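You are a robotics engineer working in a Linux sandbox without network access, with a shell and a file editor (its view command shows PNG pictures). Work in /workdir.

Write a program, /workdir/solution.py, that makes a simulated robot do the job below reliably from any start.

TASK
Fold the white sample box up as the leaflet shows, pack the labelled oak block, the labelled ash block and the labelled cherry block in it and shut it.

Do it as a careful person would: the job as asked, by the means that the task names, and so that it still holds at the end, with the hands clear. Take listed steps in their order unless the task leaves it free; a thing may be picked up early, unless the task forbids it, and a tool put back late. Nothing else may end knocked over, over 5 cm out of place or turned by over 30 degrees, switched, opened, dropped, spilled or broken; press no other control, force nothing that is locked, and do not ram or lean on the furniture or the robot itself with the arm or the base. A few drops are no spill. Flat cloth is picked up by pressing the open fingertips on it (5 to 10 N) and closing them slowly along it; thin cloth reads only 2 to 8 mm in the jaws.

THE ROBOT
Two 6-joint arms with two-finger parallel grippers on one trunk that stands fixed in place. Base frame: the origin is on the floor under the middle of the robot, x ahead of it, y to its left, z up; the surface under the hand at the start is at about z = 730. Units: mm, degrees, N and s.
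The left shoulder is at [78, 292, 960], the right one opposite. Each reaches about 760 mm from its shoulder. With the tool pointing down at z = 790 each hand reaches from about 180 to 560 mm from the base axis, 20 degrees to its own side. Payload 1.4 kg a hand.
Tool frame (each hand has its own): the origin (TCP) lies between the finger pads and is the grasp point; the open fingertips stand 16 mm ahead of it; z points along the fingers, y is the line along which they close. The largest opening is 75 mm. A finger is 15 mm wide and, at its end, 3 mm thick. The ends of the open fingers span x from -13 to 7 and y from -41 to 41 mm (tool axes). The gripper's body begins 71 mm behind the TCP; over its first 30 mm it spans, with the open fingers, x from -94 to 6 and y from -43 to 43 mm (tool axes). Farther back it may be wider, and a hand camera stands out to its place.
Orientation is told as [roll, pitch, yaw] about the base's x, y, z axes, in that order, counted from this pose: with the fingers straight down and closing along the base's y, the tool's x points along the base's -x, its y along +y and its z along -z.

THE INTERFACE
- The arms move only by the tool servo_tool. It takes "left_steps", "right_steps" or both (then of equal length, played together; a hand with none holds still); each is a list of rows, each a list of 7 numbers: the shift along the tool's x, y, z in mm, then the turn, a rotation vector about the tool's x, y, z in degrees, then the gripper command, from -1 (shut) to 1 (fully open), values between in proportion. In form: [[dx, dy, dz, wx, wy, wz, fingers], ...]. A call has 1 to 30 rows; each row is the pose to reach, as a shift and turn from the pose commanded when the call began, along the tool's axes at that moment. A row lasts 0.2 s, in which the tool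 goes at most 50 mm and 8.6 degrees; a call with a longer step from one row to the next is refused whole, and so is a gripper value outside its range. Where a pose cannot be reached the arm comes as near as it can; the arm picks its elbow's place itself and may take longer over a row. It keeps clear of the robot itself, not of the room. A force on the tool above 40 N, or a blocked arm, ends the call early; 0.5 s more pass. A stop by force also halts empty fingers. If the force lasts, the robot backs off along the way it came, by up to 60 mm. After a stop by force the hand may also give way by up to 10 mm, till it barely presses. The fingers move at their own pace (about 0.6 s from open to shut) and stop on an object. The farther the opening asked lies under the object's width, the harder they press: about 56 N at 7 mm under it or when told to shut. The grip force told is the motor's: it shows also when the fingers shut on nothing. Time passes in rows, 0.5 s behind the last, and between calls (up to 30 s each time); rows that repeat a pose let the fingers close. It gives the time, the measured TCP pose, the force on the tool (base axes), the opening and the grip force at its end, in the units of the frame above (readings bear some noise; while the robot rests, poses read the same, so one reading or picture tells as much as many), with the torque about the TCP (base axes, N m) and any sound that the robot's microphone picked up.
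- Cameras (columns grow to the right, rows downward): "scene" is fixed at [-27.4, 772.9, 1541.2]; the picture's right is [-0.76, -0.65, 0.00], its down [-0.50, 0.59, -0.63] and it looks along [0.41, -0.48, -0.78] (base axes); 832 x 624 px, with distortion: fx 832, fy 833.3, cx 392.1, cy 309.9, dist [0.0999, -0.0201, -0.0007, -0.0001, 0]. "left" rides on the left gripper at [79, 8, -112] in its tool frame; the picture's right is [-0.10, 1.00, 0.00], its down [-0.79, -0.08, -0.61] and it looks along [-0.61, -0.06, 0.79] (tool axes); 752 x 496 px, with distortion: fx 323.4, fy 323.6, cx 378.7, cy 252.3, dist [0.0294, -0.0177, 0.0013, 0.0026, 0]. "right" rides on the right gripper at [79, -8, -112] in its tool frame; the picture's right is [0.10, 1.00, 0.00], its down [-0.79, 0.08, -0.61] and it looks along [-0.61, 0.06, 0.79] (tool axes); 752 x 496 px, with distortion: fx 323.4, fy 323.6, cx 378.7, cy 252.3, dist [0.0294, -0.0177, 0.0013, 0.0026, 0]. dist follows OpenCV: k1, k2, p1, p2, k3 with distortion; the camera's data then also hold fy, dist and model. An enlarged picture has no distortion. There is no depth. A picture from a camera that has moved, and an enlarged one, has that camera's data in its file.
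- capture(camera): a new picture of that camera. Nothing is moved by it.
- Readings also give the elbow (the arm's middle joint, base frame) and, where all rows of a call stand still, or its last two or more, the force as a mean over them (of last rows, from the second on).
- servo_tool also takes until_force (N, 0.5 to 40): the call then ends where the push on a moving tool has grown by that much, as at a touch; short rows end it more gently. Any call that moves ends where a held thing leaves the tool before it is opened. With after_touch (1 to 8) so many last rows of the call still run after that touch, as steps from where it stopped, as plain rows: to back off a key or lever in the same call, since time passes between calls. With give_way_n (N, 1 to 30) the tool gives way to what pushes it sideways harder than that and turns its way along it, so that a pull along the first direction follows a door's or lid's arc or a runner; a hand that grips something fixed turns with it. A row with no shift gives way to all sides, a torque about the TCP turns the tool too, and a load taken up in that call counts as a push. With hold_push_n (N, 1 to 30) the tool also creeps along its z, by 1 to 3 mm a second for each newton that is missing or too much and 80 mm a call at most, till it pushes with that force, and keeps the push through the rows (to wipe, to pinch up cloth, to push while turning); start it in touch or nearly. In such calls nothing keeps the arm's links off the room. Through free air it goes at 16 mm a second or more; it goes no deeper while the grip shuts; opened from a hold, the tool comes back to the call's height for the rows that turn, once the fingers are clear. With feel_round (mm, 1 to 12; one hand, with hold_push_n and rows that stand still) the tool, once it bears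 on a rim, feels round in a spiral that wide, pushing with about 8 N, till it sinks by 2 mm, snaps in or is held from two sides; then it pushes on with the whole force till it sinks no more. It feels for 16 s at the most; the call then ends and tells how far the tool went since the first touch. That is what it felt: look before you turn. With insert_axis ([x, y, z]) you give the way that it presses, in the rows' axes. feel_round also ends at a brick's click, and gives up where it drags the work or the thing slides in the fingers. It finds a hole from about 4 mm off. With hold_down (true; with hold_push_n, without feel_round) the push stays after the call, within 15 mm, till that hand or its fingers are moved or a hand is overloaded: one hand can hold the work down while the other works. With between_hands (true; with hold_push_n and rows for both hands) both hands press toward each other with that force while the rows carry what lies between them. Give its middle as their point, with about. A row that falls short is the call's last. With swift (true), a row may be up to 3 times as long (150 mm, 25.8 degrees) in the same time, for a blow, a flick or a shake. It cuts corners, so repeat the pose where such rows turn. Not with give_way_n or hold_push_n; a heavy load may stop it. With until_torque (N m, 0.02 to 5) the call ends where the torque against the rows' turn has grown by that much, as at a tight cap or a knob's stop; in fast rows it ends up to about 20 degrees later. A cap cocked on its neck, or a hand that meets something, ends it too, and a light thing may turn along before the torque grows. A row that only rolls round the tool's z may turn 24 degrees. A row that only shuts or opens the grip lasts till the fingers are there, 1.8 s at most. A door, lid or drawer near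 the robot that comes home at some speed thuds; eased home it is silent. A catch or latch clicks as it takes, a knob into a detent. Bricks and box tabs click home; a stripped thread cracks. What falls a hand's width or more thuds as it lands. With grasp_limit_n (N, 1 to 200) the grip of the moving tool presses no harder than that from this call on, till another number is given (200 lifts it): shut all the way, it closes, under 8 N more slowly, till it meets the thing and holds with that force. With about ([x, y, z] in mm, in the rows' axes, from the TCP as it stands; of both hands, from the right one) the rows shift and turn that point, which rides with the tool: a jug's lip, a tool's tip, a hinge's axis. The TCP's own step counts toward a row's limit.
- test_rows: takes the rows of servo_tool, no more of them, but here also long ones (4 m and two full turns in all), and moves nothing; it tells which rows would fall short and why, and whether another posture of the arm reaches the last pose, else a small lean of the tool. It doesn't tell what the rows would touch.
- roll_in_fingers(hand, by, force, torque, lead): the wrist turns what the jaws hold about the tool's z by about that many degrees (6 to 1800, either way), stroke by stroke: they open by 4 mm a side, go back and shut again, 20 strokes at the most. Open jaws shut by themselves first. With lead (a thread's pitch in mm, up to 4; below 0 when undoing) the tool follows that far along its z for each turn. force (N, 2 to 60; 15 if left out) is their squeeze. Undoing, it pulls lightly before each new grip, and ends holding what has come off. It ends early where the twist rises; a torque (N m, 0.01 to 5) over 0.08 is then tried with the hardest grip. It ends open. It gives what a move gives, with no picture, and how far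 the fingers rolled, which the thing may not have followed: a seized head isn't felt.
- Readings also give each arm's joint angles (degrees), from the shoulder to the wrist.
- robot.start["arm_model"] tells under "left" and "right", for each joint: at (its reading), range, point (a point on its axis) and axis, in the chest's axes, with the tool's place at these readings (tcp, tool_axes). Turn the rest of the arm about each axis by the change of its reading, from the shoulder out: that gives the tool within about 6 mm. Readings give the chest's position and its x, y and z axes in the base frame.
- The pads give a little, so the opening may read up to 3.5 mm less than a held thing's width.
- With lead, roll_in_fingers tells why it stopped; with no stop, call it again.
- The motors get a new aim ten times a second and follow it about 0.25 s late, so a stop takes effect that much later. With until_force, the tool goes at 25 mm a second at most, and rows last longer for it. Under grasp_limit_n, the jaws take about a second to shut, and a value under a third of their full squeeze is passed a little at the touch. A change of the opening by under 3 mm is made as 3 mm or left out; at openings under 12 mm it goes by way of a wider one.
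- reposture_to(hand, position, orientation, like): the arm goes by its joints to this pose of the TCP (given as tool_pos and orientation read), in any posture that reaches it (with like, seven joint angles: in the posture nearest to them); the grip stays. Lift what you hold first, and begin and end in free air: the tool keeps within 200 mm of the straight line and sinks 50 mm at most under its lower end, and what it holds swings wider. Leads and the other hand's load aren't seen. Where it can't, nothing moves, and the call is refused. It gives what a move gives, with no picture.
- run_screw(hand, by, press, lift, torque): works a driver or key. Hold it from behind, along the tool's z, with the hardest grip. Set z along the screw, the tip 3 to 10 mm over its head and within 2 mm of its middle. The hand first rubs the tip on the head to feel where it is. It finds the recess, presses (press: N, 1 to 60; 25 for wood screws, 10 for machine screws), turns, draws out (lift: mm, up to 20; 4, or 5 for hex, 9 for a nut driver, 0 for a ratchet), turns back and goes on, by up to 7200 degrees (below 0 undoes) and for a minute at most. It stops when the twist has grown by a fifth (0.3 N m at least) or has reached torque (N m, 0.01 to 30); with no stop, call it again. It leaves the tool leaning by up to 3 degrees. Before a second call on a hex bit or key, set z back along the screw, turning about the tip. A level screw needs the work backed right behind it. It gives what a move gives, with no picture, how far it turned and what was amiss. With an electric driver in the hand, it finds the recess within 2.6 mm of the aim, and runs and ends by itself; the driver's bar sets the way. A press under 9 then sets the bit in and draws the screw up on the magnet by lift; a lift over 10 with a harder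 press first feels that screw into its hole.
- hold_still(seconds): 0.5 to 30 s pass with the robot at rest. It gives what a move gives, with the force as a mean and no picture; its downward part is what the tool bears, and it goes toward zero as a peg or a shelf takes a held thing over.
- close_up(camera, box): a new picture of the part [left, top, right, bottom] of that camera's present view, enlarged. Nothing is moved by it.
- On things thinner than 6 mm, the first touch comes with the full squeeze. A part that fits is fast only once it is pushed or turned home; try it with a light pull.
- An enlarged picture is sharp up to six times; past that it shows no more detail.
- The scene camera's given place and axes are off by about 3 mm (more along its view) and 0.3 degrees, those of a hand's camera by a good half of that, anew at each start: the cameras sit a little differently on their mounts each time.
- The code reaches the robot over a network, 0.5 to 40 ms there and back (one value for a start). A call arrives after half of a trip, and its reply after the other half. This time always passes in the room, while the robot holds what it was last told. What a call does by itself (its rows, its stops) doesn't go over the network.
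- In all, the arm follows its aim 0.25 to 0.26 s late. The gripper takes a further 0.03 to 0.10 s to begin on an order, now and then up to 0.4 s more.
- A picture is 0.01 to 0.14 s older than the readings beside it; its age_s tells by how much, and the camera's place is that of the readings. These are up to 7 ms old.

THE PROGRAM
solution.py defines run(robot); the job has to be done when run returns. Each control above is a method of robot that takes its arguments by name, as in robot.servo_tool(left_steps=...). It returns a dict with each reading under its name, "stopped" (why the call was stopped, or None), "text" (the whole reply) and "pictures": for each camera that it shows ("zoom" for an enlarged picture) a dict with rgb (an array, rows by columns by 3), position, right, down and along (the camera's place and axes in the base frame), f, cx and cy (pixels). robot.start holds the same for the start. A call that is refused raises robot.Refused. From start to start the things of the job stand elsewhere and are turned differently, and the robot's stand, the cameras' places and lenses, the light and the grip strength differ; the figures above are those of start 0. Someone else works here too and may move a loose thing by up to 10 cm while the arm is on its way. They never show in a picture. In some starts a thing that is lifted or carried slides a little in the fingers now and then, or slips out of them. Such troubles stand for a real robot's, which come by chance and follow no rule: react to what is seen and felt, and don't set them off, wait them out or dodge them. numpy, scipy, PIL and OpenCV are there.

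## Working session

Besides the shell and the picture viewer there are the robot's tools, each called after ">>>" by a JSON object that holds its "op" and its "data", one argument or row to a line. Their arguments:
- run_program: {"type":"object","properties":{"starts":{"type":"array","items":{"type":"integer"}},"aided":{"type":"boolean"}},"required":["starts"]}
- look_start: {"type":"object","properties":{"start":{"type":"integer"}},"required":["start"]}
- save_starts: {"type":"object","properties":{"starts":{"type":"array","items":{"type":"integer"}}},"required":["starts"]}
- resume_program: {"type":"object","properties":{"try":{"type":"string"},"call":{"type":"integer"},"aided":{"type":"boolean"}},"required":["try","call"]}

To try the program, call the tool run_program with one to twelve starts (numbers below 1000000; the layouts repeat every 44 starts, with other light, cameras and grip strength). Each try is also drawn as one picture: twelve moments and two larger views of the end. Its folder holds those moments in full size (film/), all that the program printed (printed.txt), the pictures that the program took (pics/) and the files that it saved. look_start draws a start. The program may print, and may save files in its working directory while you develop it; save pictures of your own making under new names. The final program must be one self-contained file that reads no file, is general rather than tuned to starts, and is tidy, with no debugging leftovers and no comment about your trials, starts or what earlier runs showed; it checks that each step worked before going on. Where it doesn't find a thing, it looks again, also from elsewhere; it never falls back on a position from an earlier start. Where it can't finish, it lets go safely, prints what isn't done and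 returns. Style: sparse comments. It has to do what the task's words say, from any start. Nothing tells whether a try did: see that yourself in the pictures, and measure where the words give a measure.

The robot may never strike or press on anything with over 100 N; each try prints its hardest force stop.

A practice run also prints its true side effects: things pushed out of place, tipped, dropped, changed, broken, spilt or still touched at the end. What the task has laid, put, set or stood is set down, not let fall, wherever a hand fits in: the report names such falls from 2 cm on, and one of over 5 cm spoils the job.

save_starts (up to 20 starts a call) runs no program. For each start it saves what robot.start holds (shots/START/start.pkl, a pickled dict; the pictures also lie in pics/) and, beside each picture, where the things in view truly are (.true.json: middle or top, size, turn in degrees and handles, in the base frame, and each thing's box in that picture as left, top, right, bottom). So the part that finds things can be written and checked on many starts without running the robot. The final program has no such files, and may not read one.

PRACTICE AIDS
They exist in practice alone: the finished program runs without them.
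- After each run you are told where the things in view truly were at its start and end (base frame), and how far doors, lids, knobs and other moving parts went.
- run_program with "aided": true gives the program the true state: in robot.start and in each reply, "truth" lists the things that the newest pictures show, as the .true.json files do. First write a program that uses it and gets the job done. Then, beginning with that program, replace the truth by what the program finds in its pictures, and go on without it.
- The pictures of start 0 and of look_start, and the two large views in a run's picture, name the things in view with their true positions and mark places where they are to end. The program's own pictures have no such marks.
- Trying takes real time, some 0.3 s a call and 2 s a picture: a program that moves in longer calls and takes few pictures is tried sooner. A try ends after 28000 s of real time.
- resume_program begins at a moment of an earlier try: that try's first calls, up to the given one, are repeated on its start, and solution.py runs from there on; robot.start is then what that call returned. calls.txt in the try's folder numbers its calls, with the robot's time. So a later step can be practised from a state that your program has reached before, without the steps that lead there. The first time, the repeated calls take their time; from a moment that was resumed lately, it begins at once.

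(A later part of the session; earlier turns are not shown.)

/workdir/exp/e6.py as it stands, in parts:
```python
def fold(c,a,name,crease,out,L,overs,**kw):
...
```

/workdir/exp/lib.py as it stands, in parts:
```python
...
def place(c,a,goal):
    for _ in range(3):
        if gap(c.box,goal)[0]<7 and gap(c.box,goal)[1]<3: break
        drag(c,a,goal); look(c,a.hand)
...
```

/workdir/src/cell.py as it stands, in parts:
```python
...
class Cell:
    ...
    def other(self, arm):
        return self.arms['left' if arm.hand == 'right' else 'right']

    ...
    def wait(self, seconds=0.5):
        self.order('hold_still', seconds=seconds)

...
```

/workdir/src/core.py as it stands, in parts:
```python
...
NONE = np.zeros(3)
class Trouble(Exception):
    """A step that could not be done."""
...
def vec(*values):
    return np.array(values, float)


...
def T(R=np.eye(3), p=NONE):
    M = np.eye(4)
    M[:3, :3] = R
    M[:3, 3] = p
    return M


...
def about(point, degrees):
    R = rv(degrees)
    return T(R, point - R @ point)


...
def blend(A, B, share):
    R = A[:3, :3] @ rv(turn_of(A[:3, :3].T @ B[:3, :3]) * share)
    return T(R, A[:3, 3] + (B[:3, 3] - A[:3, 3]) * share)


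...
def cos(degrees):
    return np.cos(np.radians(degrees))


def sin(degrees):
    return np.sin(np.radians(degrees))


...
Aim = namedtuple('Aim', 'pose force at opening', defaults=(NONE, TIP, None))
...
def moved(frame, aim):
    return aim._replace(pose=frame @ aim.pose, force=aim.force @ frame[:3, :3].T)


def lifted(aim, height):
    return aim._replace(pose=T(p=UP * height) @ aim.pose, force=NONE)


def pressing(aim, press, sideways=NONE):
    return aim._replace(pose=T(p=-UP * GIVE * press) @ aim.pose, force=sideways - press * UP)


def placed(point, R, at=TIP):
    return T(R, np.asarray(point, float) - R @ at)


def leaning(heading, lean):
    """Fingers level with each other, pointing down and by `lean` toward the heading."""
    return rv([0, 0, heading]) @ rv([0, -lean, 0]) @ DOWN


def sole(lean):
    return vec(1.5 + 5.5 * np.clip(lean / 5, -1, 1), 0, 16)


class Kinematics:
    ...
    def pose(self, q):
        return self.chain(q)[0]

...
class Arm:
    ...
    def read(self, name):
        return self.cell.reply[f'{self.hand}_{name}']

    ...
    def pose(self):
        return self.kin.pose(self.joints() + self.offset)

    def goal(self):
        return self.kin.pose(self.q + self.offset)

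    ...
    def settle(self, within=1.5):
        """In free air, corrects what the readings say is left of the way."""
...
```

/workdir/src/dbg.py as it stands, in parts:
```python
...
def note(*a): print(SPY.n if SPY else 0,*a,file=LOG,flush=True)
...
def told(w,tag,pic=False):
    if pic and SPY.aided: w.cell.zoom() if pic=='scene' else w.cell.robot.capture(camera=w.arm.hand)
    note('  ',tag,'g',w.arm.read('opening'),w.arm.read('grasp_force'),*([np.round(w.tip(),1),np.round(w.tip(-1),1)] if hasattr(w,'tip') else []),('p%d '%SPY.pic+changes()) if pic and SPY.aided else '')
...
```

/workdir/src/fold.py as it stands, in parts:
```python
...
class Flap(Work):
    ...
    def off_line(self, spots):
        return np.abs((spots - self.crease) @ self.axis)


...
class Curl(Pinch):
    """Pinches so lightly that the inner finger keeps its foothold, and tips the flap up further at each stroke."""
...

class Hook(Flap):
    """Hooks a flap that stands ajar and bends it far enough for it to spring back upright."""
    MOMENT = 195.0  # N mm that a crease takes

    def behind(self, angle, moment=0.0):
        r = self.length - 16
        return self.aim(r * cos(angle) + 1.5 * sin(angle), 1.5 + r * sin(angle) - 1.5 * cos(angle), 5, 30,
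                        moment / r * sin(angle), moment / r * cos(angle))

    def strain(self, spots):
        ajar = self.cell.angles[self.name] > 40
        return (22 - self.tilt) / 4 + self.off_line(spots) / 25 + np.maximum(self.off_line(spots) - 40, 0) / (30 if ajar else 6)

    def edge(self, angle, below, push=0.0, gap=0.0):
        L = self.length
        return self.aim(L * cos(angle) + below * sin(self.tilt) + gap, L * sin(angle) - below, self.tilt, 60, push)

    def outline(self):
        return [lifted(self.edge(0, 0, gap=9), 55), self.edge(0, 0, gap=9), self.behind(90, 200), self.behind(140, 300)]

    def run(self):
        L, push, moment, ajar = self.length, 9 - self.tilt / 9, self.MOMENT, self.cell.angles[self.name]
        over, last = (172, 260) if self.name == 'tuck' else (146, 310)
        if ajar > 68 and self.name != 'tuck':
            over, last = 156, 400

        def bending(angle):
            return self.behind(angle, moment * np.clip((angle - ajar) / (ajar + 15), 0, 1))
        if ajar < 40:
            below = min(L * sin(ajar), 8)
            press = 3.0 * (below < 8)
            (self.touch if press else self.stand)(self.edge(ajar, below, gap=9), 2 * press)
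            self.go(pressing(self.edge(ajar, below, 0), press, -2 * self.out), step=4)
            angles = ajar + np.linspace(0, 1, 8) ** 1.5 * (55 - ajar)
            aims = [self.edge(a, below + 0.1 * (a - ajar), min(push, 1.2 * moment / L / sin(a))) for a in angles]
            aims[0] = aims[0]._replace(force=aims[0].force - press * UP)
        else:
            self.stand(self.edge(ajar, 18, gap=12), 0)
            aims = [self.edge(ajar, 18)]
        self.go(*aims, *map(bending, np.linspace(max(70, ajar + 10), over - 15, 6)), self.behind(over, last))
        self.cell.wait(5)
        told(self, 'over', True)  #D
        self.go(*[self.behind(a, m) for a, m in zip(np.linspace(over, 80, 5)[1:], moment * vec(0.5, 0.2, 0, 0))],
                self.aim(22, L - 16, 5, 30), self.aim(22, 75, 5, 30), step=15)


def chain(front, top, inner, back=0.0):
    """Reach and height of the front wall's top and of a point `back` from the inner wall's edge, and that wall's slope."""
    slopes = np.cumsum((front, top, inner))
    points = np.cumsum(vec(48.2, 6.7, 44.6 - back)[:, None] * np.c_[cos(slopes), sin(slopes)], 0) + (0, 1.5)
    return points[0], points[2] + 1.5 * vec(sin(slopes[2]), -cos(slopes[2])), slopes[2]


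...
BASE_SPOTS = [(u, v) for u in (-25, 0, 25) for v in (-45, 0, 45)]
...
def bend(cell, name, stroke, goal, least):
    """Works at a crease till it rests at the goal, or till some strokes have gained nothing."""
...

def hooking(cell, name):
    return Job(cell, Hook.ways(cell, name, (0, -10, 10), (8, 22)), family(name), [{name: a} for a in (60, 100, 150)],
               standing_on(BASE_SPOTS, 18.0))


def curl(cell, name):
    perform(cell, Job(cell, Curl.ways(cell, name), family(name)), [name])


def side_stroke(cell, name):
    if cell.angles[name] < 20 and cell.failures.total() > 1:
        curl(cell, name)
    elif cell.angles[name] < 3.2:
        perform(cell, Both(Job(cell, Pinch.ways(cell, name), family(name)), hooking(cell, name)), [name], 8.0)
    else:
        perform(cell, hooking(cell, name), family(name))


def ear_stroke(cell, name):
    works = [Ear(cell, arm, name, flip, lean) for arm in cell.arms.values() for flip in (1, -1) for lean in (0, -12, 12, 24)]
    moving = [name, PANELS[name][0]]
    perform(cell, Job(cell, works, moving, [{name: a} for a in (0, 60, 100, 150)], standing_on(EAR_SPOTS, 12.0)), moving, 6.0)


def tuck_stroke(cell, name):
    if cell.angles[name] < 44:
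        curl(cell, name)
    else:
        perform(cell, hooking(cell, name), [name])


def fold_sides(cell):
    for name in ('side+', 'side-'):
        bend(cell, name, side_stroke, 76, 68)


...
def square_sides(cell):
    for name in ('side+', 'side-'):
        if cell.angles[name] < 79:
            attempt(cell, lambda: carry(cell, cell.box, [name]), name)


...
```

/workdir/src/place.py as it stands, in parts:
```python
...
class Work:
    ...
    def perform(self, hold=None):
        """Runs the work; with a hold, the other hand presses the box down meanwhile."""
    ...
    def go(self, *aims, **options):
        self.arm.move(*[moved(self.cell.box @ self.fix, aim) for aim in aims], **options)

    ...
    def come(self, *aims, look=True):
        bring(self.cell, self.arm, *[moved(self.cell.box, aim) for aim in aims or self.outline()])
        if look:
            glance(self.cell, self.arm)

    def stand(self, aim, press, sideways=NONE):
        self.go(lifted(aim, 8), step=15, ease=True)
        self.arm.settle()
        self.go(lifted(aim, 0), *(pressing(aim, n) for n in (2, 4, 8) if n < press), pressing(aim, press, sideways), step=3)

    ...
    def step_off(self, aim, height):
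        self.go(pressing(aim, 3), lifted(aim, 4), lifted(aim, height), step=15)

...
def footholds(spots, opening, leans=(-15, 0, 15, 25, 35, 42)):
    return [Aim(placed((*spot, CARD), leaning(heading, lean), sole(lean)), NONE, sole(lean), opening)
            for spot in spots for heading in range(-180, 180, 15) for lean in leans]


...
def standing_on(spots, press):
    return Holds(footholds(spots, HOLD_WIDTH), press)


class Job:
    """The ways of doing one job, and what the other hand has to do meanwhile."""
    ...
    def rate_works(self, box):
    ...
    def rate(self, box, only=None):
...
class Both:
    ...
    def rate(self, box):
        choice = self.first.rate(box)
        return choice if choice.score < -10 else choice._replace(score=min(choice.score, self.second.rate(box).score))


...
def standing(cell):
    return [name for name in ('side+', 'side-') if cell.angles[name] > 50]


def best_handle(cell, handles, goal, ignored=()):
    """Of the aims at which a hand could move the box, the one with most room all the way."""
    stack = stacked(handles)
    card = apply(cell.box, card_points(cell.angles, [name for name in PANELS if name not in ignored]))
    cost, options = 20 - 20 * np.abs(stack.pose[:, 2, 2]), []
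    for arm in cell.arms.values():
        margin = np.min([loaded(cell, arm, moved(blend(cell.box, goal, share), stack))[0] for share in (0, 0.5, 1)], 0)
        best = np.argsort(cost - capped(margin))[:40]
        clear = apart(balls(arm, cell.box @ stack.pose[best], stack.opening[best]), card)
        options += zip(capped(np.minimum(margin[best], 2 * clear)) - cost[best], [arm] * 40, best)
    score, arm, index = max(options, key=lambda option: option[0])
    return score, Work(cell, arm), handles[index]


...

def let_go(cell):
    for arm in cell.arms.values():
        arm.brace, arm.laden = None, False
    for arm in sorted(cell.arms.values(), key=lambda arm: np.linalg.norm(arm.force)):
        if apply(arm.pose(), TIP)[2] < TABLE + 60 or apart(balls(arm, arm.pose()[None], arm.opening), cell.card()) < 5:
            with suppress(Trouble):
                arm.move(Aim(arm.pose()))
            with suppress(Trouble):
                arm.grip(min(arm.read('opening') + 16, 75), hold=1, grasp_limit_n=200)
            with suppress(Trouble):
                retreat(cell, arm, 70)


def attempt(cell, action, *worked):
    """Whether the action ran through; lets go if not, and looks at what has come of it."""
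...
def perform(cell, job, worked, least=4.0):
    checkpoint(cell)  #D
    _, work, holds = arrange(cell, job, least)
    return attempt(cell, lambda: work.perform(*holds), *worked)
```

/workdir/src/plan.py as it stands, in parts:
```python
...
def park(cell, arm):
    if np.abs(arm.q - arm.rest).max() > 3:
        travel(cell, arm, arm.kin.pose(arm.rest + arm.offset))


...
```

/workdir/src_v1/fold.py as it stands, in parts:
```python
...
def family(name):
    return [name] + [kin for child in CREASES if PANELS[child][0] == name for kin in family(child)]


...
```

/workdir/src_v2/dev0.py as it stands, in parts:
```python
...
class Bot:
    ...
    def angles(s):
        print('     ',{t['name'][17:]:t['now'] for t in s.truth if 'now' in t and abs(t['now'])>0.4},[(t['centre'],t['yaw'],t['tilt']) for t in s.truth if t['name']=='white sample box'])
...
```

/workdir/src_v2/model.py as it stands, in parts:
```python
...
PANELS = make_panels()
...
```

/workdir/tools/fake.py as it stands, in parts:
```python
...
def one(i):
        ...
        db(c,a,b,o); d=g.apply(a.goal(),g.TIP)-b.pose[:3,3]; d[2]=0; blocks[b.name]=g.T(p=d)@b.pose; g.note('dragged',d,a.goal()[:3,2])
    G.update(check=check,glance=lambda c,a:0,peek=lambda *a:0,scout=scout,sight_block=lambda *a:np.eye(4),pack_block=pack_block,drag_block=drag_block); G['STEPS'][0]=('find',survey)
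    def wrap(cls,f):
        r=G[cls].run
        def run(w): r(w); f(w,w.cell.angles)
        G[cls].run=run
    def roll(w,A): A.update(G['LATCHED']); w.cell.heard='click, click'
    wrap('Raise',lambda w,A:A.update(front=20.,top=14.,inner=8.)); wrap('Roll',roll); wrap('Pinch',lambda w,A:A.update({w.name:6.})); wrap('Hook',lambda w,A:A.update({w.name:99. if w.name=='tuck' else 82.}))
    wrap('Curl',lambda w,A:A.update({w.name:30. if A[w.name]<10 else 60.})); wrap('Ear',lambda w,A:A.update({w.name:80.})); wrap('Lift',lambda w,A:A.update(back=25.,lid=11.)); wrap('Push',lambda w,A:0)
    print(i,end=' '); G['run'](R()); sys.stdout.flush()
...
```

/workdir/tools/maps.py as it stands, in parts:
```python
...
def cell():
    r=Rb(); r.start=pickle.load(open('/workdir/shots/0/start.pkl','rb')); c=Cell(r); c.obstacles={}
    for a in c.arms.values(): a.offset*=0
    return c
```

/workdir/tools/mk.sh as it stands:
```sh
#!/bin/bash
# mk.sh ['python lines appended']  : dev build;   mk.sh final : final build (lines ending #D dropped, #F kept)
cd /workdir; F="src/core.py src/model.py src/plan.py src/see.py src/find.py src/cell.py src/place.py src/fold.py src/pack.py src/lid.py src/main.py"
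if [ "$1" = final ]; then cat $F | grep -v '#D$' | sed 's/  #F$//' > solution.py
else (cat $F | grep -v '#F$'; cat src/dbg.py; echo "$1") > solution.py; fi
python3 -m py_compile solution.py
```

```bash
cd /workdir && cp src/fold.py exp/fold_with_flat_hook.py && python3 - <<'E'
def sub(f,a,b):
    s=open(f).read(); assert s.count(a)==1,(f,a,s.count(a)); open(f,'w').write(s.replace(a,b))
def cut(f,a,b,new):
    s=open(f).read(); i=s.index(a); j=s.index(b,i); open(f,'w').write(s[:i]+new+s[j:])
P='src/place.py'; F='src/fold.py'
cut(P,'def best_handle(','def let_go(','''def best_on_way(cell, job, goal):
    """Of the job's ways, the one with most room while the box goes to the goal."""
    scores = {}
    for share in (0, 0.5, 1):
        for score, work, *_ in job.rate_works(blend(cell.box, goal, share)):
            scores[work] = min(score, scores.get(work, 99))
    return max(scores.items(), key=lambda item: item[1])


class Wall(Work):
    """Grasps a side wall from above."""

    def __init__(self, cell, arm, name, along, flip, lean):
        super().__init__(cell, arm, along, flip, lean)
        self.name, self.side, self.cost = name, np.sign(PANELS[name][1][0]), abs(lean) / 8 + abs(along) / 20
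        self.grasp = placed((self.side * 96.5, along, 26 if cell.locked else 19), leaning(90 * flip, lean), sole(lean))

    @classmethod
    def ways(cls, cell, name, leans):
        return [cls(cell, arm, name, along, flip, lean)
                for arm in cell.arms.values() for along in (-35, 0, 35) for flip in (1, -1) for lean in leans]

    def aim(self, angle=90.0, opening=1.0):
        return Aim(about(vec(self.side * 96.5, 0, 1.5), (0, self.side * (90 - angle), 0)) @ self.grasp, NONE, NONE, opening)

    def astride(self, height):
        splay = 47 * cos(self.cell.angles[self.name])
        opening = abs(splay) + (28 if self.cell.locked else 36)
        return moved(T(p=(self.side * splay / 2, 0, height)), self.aim(90, opening))

    def outline(self):
        return [self.astride(55), self.astride(0)]

    def take(self, force):
        self.go(self.astride(36), self.astride(0), step=15, ease=True)
        self.go(self.aim(), hold=5, grasp_limit_n=force)
        told(self, 'wall')  #D
        if self.arm.read('opening') > 8:
            raise Trouble('the jaws have not closed on the wall')

    def leave(self):
        angle = 90 if self.cell.locked else 96
        self.go(self.aim(angle), hold=1)
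        self.go(self.aim(angle, 28), hold=1)
        self.go(lifted(self.aim(90, 28), 60), step=15)


def carry(cell, goal):
    """Takes the box by a standing side and slides it to the goal, or as far toward it as a hand can."""
    jobs = [Job(cell, Wall.ways(cell, name, (-30, -15, 0, 15, 30)), family(name)) for name in standing(cell)]
    for share in (1.0, 0.6, 0.3):
        end = blend(cell.box, goal, share)
        wall, score = max((best_on_way(cell, job, end) for job in jobs), key=lambda option: option[1])
        if score > 2:
            break
    else:
        return slide(cell, goal)
    note('  carry', wall.arm.hand, wall.name, wall.key[2:], round(score), share)  #D
    park(cell, cell.other(wall.arm))
    wall.come()
    wall.take(20)
    cell.box = end
    wall.go(wall.aim(), step=15, turn=4, ease=True)
    wall.arm.settle()
    wall.leave()


class Slide(Work):
    """Shifts the box under two fingertips, which can't turn it."""
    PRESS = 8.0

    def __init__(self, cell, arm, hold):
        super().__init__(cell, arm)
        self.hold, self.cost = hold, 20 + 20 * hold.pose[2, 2]

    def outline(self):
        return [lifted(self.hold, 30), pressing(self.hold, self.PRESS)]


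def slide(cell, goal):
    way = goal[:3, 3] - cell.box[:3, 3]
    end, holds = T(p=1.15 * way) @ cell.box, footholds([(0, 0), (0, 40), (0, -30)], 70, (0, 15, 25, 35))
    hand, score = best_on_way(cell, Job(cell, [Slide(cell, arm, hold) for arm in cell.arms.values() for hold in holds]), end)
    note('  slide', hand.arm.hand, round(score))  #D
    if score < -3:
        raise Trouble('the box is out of reach')
    park(cell, cell.other(hand.arm))
    hand.come()
    hand.stand(hand.hold, hand.PRESS)
    cell.box = end
    hand.go(pressing(hand.hold, hand.PRESS, 2.8 * way / max(np.linalg.norm(way), 6) @ end[:3, :3]), step=12, hold=1)
    hand.step_off(hand.hold, 60)
    cell.box = T(p=-0.15 * way) @ end


''')
cut(F,'class Hook(Flap):','def chain(','''class Hook(Flap):
    """Lays a flap that stands half upright almost flat on its panel, so that it springs back upright."""
    MOMENT, OVER = 200.0, 172.0  # N mm that a crease takes; degrees

    def behind(self, angle, moment=0.0):
        r = self.length - 16
        return self.aim(r * cos(angle) + 1.5 * sin(angle), 1.5 + r * sin(angle) - 1.5 * cos(angle), 5, 30,
                        moment / r * sin(angle), moment / r * cos(angle))

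    def strain(self, spots):
        return self.off_line(spots) / 25

    def edge(self, gap):
        angle = self.cell.angles[self.name]
        return self.aim(self.length * cos(angle) + 18 * sin(self.tilt) + gap, self.length * sin(angle) - 18, self.tilt, 60)

    def outline(self):
        return [lifted(self.edge(12), 45), self.edge(12), self.behind(90, 200), self.behind(160, 300)]

    def run(self):
        ajar, over = self.cell.angles[self.name], self.OVER
        self.stand(self.edge(12), 0)
        self.go(self.edge(0), *[self.behind(angle, self.MOMENT * np.clip((angle - ajar) / (ajar + 15), 0, 1))
                                for angle in np.linspace(max(70, ajar + 10), over - 15, 6)], self.behind(over, 1.4 * self.MOMENT))
        self.cell.wait(5)
        told(self, 'over', True)  #D
        self.go(*[self.behind(a, m) for a, m in zip(np.linspace(over, 80, 5)[1:], self.MOMENT * vec(0.5, 0.2, 0, 0))],
                self.aim(22, self.length - 16, 5, 30), self.aim(22, 75, 5, 30), step=15)


class Tilt(Wall):
    """Bends a side that stands half upright inward, as far as its ears allow."""
    OVER = 144.0

    def outline(self):
        return super().outline() + [self.aim(118), pressing(self.aim(self.OVER), 3)._replace(at=NONE)]

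    def run(self):
        self.take(45)
        self.go(*[pressing(self.aim(angle), 2) for angle in np.linspace(90, self.OVER, 10)[1:]], hold=2)
        self.cell.wait(5)
        told(self, 'over', True)  #D
        self.go(*map(self.aim, np.linspace(self.OVER, 96, 7)[1:]))
        self.leave()


''')
cut(F,'def hooking(','def curl(','')
cut(F,'def side_stroke(','def ear_stroke(','''def side_stroke(cell, name):
    if cell.angles[name] < 48:
        curl(cell, name)
    else:
        perform(cell, Job(cell, Tilt.ways(cell, name, range(-45, 46, 15)), family(name)), family(name))


''')
sub(F,"""        perform(cell, hooking(cell, name), [name])
""","""        perform(cell, Job(cell, Hook.ways(cell, name, (0, -10, 10), (22, 8)), [name], [{name: a} for a in (60, 100, 150)],
                          standing_on(BASE_SPOTS, 18.0)), [name])
""")
sub(F,"""    for name in ('side+', 'side-'):
        bend(cell, name, side_stroke, 76, 68)
""","""    for name in sorted(('side+', 'side-'), key=lambda name: -Job(cell, Curl.ways(cell, name), family(name)).rate(cell.box).score):
        bend(cell, name, side_stroke, 76, 68)
""")
sub(F,"""        if cell.angles[name] < 79:
            attempt(cell, lambda: carry(cell, cell.box, [name]), name)
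""","""        if cell.angles[name] < 78:
            perform(cell, Job(cell, Wall.ways(cell, name, (-30, -15, 0, 15, 30)), family(name)), [name], 0.0)
""")
sub(P,'''        self.go(lifted(self.aim(90, 28), 60), step=15)
''','''        self.go(lifted(self.aim(90, 28), 60), step=15)

    def run(self):
        self.take(20)
        self.leave()
''')
sub(P,'"""Grasps a side wall from above."""','"""Grasps a side wall from above, and leaves it as upright as it will stay."""')
sub(F,"pressing(self.aim(self.OVER), 3)._replace(at=NONE)]","self.aim(self.OVER)]")
E
sed -i "s/wrap('Curl',/wrap('Tilt',lambda w,A:A.update({w.name:82.})); wrap('Curl',/" tools/fake.py
tools/mk.sh; export OMP_NUM_THREADS=1 OPENBLAS_NUM_THREADS=1; time python3 tools/fake.py 0; grep -E "DO|==|searched|TROUBLE|pack|END|carry|slide|Error|File" /tmp/fake/0/log.txt
```

```text
0 The box is folded, packed and shut.
0 == find t0 cpu0 wall0
0 == folding the sides up t0 cpu0 wall0
0 DO Curl side+ left [0.0, -1.0, 0.0, 0.0] score 21 at [336. 246.  -7.]
10 DO Curl side+ left [0.0, -1.0, 0.0, 0.0] score 21 at [336. 246.  -7.]
21 DO Tilt side+ left [35.0, 1.0, -15.0] score 23 at [336. 246.  -7.]
33    searched 24 20 (array([375., 250.]), 18)
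33   carry left side+ (0, -1, 0) 28 1.0
44 DO Curl side- left [60.0, 1.0, 0.0, 0.0] score 20 at [375. 250.  18.]
55 DO Curl side- left [60.0, 1.0, 0.0, 0.0] score 20 at [375. 250.  18.]
66    searched 44 18 (array([360., 200.]), 27)
66   carry left side+ (0, -1, 0) 28 1.0
76 DO Tilt side- left [-35.0, -1.0, 30.0] score 18 at [360. 200.  27.]
88 == folding the ears in t244 cpu5 wall4
88 DO Ear back ear+ left [-1.0, 0.0] score 25 hold [ -60. -165.] [ 0.  0. -1.] -12.0 at [360. 200.  27.]
102    searched 38 21 (array([360., 275.]), 9)
102   carry left side+ (0, -1, 0) 28 1.0
112 DO Ear front ear+ left [1.0, -12.0] score 21 hold [ -60. -165.] [ 0.3  0.5 -0.8] -12.0 at [360. 275.   9.]
127 DO Ear back ear- left [1.0, 0.0] score 15 hold [ -60. -165.] [ 0.  0. -1.] -12.0 at [360. 275.   9.]
142    searched 36 18 (array([390., 275.]), 18)
142   carry left side+ (0, -1, 0) 27 1.0
152 DO Ear front ear- left [-1.0, 24.0] score 18 hold [  60. -165.] [ 0.3  0.6 -0.7] -12.0 at [390. 275.  18.]
167 == raising the front wall t445 cpu13 wall13
167    searched 23 19 (array([360., 225.]), 9)
167   carry left side+ (0, -1, 0) 27 1.0
177 DO FrontPinch inner left [-15.0, 1.0, 0.0, 0.0] score 19 at [360. 225.   9.]
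186 DO Raise front right [-15.0, 1.0, 10.0, 14.0] score 19 hold [-25.  50.] [ 0.  0. -1.] -14.0 at [360. 225.   9.]
202 == locking the front wall t526 cpu16 wall16
202    searched 74 15 (array([345., 200.]), -9)
202   carry left side+ (0, -1, 0) 28 1.0
212 DO Roll front right [0.0, 1.0, 10.0, 0.0] score 15 hold [ 0. 50.] [ 0.2 -0.6 -0.7] -18.0 at [345. 200.  -9.]
297 == folding the lid's flaps t745 cpu27 wall28
297 DO Curl wing+ left [0.0, 1.0, 0.0, 0.0] score 23 at [345. 200.  -9.]
305 DO Curl wing+ left [0.0, 1.0, 0.0, 0.0] score 23 at [345. 200.  -9.]
312 DO Curl wing- left [-30.0, -1.0, 0.0, 0.0] score 26 at [345. 200.  -9.]
320 DO Curl wing- left [-30.0, -1.0, 0.0, 0.0] score 26 at [345. 200.  -9.]
327 DO Curl tuck left [0.0, -1.0, 0.0, 0.0] score 27 at [345. 200.  -9.]
336 DO Curl tuck left [0.0, -1.0, 0.0, 0.0] score 27 at [345. 200.  -9.]
343 DO Hook tuck left [25.0, -1.0, 0.0, 8.0] score 25 hold [-25. -45.] [ 0.1  0.2 -1. ] -18.0 at [345. 200.  -9.]
355 == packing the blocks t897 cpu29 wall30
355    searched 36 25 (array([360., 125.]), -18)
355   carry left side+ (0, -1, 0) 28 1.0
365 DO Put  right [1.0, 24.0] score 25 at [360. 125. -18.]
367 pack 0 3 oak 22 u 53 [ 0.4  0.  -0.9] [-0.1  0.  15.5]
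381 pack 1 2 ash 22 u -53 [ 0.4  0.  -0.9] [-0.1  0.  15.5]
395 pack 2 1 cherry 23 u -0 [ 0.4  0.  -0.9] [-0.1  0.  15.5]
407 == shutting the lid t1026 cpu33 wall35
407 DO Lift  left [1.0, 0.0] score 15 hold [ 55.  -83.2] [ 0.7 -0.  -0.7] -5.0 at [360. 125. -18.]
422 DO Push  left [-1.0, -24.0] score 19 hold [ 55.  -83.2] [ 0.  0. -1.] -5.0 at [360. 125. -18.]
449 END t1136 cpu35 wall36 mem294
real	0m37.021s
user	0m33.991s
sys	0m1.189s
```

```bash
cd /workdir; ls; wc -l src/*.py; cat tools/mk.sh
```

```text
__pycache__
cal0.pkl
exp
layouts.pkl
old
pics
runs
shots
solution.py
src
src_v1
src_v2
start0
tools
view
   195 src/cell.py
   356 src/core.py
    81 src/dbg.py
    94 src/dev0.py
    39 src/dev1.py
    91 src/find.py
   418 src/fold.py
   188 src/lid.py
    24 src/main.py
    80 src/model.py
   181 src/pack.py
   354 src/place.py
   145 src/plan.py
   326 src/see.py
  2572 total
#!/bin/bash
# mk.sh ['python lines appended']  : dev build;   mk.sh final : final build (lines ending #D dropped, #F kept)
cd /workdir; F="src/core.py src/model.py src/plan.py src/see.py src/find.py src/cell.py src/place.py src/fold.py src/pack.py src/lid.py src/main.py"
if [ "$1" = final ]; then cat $F | grep -v '#D$' | sed 's/  #F$//' > solution.py
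else (cat $F | grep -v '#F$'; cat src/dbg.py; echo "$1") > solution.py; fi
python3 -m py_compile solution.py
```

```bash
cd /workdir; cat tools/fake.py; cat src/dbg.py; cat src/main.py
```

```text
# dry run of solution.py (dev build) with an ideal robot and ideal sight: python3 tools/fake.py layouts...   -> /tmp/fake/N/log.txt
import sys,pickle,numpy as np,time,os
src=open('/workdir/solution.py').read(); LAY=pickle.load(open('/workdir/layouts.pkl','rb'))
def one(i):
    os.makedirs(f'/tmp/fake/{i}',exist_ok=True); os.chdir(f'/tmp/fake/{i}'); G={}; exec(src,G); L=LAY[i]; g=type('g',(),G)
    st=pickle.load(open(f'/workdir/shots/{i}/start.pkl','rb')); blocks=dict(L['blocks'])
    class R:
        Refused=RuntimeError
        def __init__(s): s.start=st; s.r={k:v for k,v in st.items() if k not in('pictures','arm_model')}; s.r["stopped"]=None; s.r["text"]=""
        def servo_tool(s,**kw):
            for h,a in G['SPY'].cell.arms.items():
                rows=kw.get(h+'_steps')
                if rows:
                    s.r[h+'_joint angles']=list(np.insert(a.q,2,0)); o=(rows[-1][6]+1)*37.5; s.r[h+'_opening']=o if o>1.5 else s.thick; n=len(rows)
            s.r['time']+=0.5+0.2*n
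            return dict(s.r)
        thick=2.4
        def __getattr__(s,n): return lambda **kw: {**s.r,'pictures':{}}
    def survey(c):
        E=L['edge']; c.box=L['box']; c.table_edge=E[0,3]+(E[1,3]-150)*np.tan(np.radians(g.yaw_of(E)))
        c.obstacles={'leaflet':g.leaflet_block(L['leaflet']),'board':(L['board'],g.vec(-70,-125,-12),g.vec(70,125,30))}; g.note('edge',round(c.table_edge),'leaflet',L['leaflet'][:2,3])
    def check(c,*w):
        shown={n for x in w for n in g.family(x)}
        for a in c.arms.values(): g.go_look(c,a,c.card(above=-9)[:-1:6],focus=c.card(shown or g.PANELS,-9)[:-1:3])
    def scout(c,a,spot,earlier=(),radius=130):
        ring=np.arange(0,360,20); g.go_look(c,a,spot+radius*np.c_[g.cos(ring),g.sin(ring),0*ring],earlier,(280,420),(0,28))
        return [g.Block(n,p,1) for n,p in blocks.items() if np.linalg.norm((p[:3,3]-spot)[:2])<radius+60]
    pb,db=G['pack_block'],G['drag_block']
    def pack_block(c,a,b,way,grasp): R.thick=41; pb(c,a,b,way,grasp); R.thick=2.4; blocks[b.name]=way[-1]
    def drag_block(c,a,b,o):
        db(c,a,b,o); d=g.apply(a.goal(),g.TIP)-b.pose[:3,3]; d[2]=0; blocks[b.name]=g.T(p=d)@b.pose; g.note('dragged',d,a.goal()[:3,2])
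    G.update(check=check,glance=lambda c,a:0,peek=lambda *a:0,scout=scout,sight_block=lambda *a:np.eye(4),pack_block=pack_block,drag_block=drag_block); G['STEPS'][0]=('find',survey)
    def wrap(cls,f):
        r=G[cls].run
        def run(w): r(w); f(w,w.cell.angles)
        G[cls].run=run
    def roll(w,A): A.update(G['LATCHED']); w.cell.heard='click, click'
    wrap('Raise',lambda w,A:A.update(front=20.,top=14.,inner=8.)); wrap('Roll',roll); wrap('Pinch',lambda w,A:A.update({w.name:6.})); wrap('Hook',lambda w,A:A.update({w.name:99. if w.name=='tuck' else 82.}))
    wrap('Tilt',lambda w,A:A.update({w.name:82.})); wrap('Curl',lambda w,A:A.update({w.name:30. if A[w.name]<10 else 60.})); wrap('Ear',lambda w,A:A.update({w.name:80.})); wrap('Lift',lambda w,A:A.update(back=25.,lid=11.)); wrap('Push',lambda w,A:0)
    print(i,end=' '); G['run'](R()); sys.stdout.flush()
for i in sys.argv[1:]: one(int(i))

# ---------------------------------------------------------------- dev harness
import pickle, os, time, traceback, resource
np.set_printoptions(suppress=True,linewidth=170,precision=1)
TN={'front wall':'front','wall top':'top','inner wall':'inner','back wall':'back','lid':'lid','lid flap':'tuck'}
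for w,t in(('left','-'),('right','+')): TN.update({w+' side':'side'+t,w+' front ear':'front ear'+t,w+' back ear':'back ear'+t,w+' lid wing':'wing'+t})
short=lambda n:n.replace('front ear','fe').replace('back ear','be')
class Spy:
    def __init__(s,robot):
        s.r=robot; s.start=robot.start; s.Refused=robot.Refused; s.log=[]; s.n=0; s.pic=0; s.ang={}; s.said={}; s.box=None; s.blocks={}; s.t=0; s.aided='truth' in robot.start; s.ck={}; s.step=0
    def __getattr__(s,name):
        def call(**kw):
            r=getattr(s.r,name)(**kw); s.n+=1; s.t=r.get('time',s.t); s.pic+=bool(r.get('pictures'))
            if r.get('pictures'):
                for t in r.get('truth') or []:
                    n=t['name'].replace('white sample box ','')
                    if n in TN: s.ang[TN[n]]=t['now']
                    if n=='white sample box': s.box=t
                    if 'block' in n: s.blocks[n[9:-6]]=t
            d={k:v for k,v in r.items() if k not in('pictures','text')}; d['kind']=name+' '+kw.get('camera',''); d['n']=s.n; d['pic']=s.pic
            d['arms']={h:{k:np.copy(v) for k,v in vars(a).items() if k in('offset','bias','opening','sent','q','side','torque','force')} for h,a in s.cell.arms.items()}
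            d['box']=s.cell.box.copy(); d['angles']=dict(s.cell.angles); d['mount']={k:v.copy() for k,v in s.cell.mount_errors.items()}; s.log.append(d)
            if r.get('stopped') or r.get('heard'): note('  !!',(r.get('stopped') or '')[:75],r.get('heard') or '')
            return r
        return call
SPY=None; LOG=open('log.txt','w'); T0=time.time()
def note(*a): print(SPY.n if SPY else 0,*a,file=LOG,flush=True)
def changes():
    new={n:round(v) for n,v in SPY.ang.items() if abs(v-SPY.said.get(n,0))>1.6}; SPY.said.update(new); b=SPY.box
    bb=b and (*map(round,b['centre'][:2]),round(b['yaw']),b['tilt']); old=SPY.said.get(0,(0,0,0,0)); ch=bb and np.abs(np.subtract(bb,old)).max()>1
    if ch: SPY.said[0]=bb
    return ' '.join(f'{short(n)}={v}' for n,v in new.items())+(' box%s'%(bb,) if ch else '')
def peek(c,cam='scene'):
    c.zoom() if cam=='scene' else c.robot.capture(camera=cam); note('   peek p%d'%SPY.pic,changes())
def told(w,tag,pic=False):
    if pic and SPY.aided: w.cell.zoom() if pic=='scene' else w.cell.robot.capture(camera=w.arm.hand)
    note('  ',tag,'g',w.arm.read('opening'),w.arm.read('grasp_force'),*([np.round(w.tip(),1),np.round(w.tip(-1),1)] if hasattr(w,'tip') else []),('p%d '%SPY.pic+changes()) if pic and SPY.aided else '')
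def boxerr(c):
    b=SPY.box
    return np.r_[c.box[:2,3]-b['centre'][:2],yaw_of(c.box)-b['yaw']] if b else np.r_[c.box[:2,3],yaw_of(c.box)]
def report(c,views,worked,doubts):
    f,sh=support(c,views); tb=lambda n:bend_of(SPY.ang,n) if n in SPY.ang and (n!='inner' or 'top' in SPY.ang) else None
    bad=' '.join(f'{short(n)}:{bend_of(c.angles,n):.0f}/{tb(n):.0f}' for n in CREASES if n!='top' and tb(n) is not None and abs(bend_of(c.angles,n)-tb(n))>5)
    note(f'check p{SPY.pic} t{SPY.t:.0f} sup {f:.0f} {sh:.2f} err',boxerr(c),' '.join(f'{short(n)}~{bend_of(c.angles,n):.1f}+-{doubts[n]:.1f}' for n in worked),'|',changes(),'BAD '+bad if bad else '')
def glanced(c,views,last):
    D=inv(last)@c.box; note('  glance p%d'%SPY.pic,np.r_[D[:2,3],yaw_of(D)],'sup %.0f %.2f'%support(c,views[:1]))
def calibrated(c,views,frame,score):
    note('calibrated',[v.name[0] for v in views].count('l'),[v.name[0] for v in views].count('r'),'err',boxerr(c),'leaflet',frame[:2,3],round(score),'slip',np.round(np.std([v.slip for v in views if v.arm],0),2).tolist(),'min share %.2f'%min(support(c,[v])[1] for v in views))
    for h,a in c.arms.items(): note('  ',h,a.offset,c.mount_errors[h])
def spotted(c,view,blocks):
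    def e(b):
        t=min(SPY.blocks.items(),key=lambda t:np.linalg.norm(b.pose[:2,3]-t[1]['centre'][:2]),default=None)
        return (t[0],b.pose[:3,3]-t[1]['centre'],round(wrap(yaw_of(b.pose)-t[1]['yaw']))) if t else (b.pose[:3,3],round(yaw_of(b.pose)))
    note('  blocks p%d'%SPY.pic,*[x for b in blocks for x in (b.name,*e(b),'m%.0f'%b.misfit,';')])
def tell(c,ch):
    w=ch.work; note('DO',type(w).__name__,getattr(w,'name',''),w.arm.hand,[float(x) for x in w.key[2:]],'score',round(ch.score),*[x for h in ch.holds for x in ('hold',apply(h.pose,h.at)[:2],h.pose[:3,2],h.force[2].round())],'at',np.r_[c.box[:2,3],yaw_of(c.box)].round())
def checkpoint(c):
    SPY.ck[SPY.n]=pickle.dumps(dict(cell={k:v for k,v in vars(c).items() if k not in('robot','arms','failures','chosen')},arms={h:{k:v for k,v in vars(a).items() if k not in('cell','kin','brace')} for h,a in c.arms.items()},step=SPY.step,pic=SPY.pic))
    note('-- ck')
def stage(c,steps):
    SPY.step=len(steps); note('==',steps[0][0],'t%.0f'%SPY.t,'cpu%.0f wall%.0f'%(time.process_time(),time.time()-T0)); checkpoint(c)
def begin(robot,steps):
    global SPY
    SPY=Spy(robot)
    if RESUME:
        old=pickle.load(open(f'/workdir/runs/{RESUME[0]}/ck.pkl','rb')); SPY.start=old['start']; SPY.n=RESUME[1]; SPY.ck={k:v for k,v in old['ck'].items() if k<=SPY.n}; st=pickle.loads(old['ck'][SPY.n])
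    c=SPY.cell=Cell(SPY)
    if RESUME:
        vars(c).update(st['cell']); steps=steps[-st['step']:]
        for h,a in c.arms.items(): vars(a).update(st['arms'][h])
    if STOP: steps=steps[:len(steps)-(len(STEPS)-STOP)]
    return c,steps
def finish(c):
    peek(c); note('END t%.0f cpu%.0f wall%.0f mem%d'%(SPY.t,time.process_time(),time.time()-T0,resource.getrusage(0).ru_maxrss/1000))
_run=run
def run(robot):
    try: _run(robot)
    except Exception: note(traceback.format_exc()); print(traceback.format_exc()[-600:])
    finally:
        pickle.dump(SPY.log,open('log.pkl','wb')); pickle.dump(dict(start=SPY.start,ck=SPY.ck),open('ck.pkl','wb'))
RESUME=None; STOP=0

# ---------------------------------------------------------------- the job

STEPS = [('finding the things', survey), ('folding the sides up', fold_sides), ('folding the ears in', fold_ears),
         ('raising the front wall', raise_front), ('locking the front wall', roll_front),
         ("folding the lid's flaps", fold_lid_flaps), ('packing the blocks', pack), ('shutting the lid', shut)]


def run(robot):
    cell, steps = Cell(robot), list(STEPS)  #F
    cell, steps = begin(robot, list(STEPS))  #D
    try:
        while steps:
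            stage(cell, steps)  #D
            steps[0][1](cell)
            steps.pop(0)
        print('The box is folded, packed and shut.')
    except (Trouble, robot.Refused) as trouble:
        print('Not done: %s (%s).' % (', '.join(name for name, _ in steps), trouble))
        let_go(cell)
    for arm in cell.arms.values():
        with suppress(Trouble):
            park(cell, arm)
    finish(cell)  #D
```

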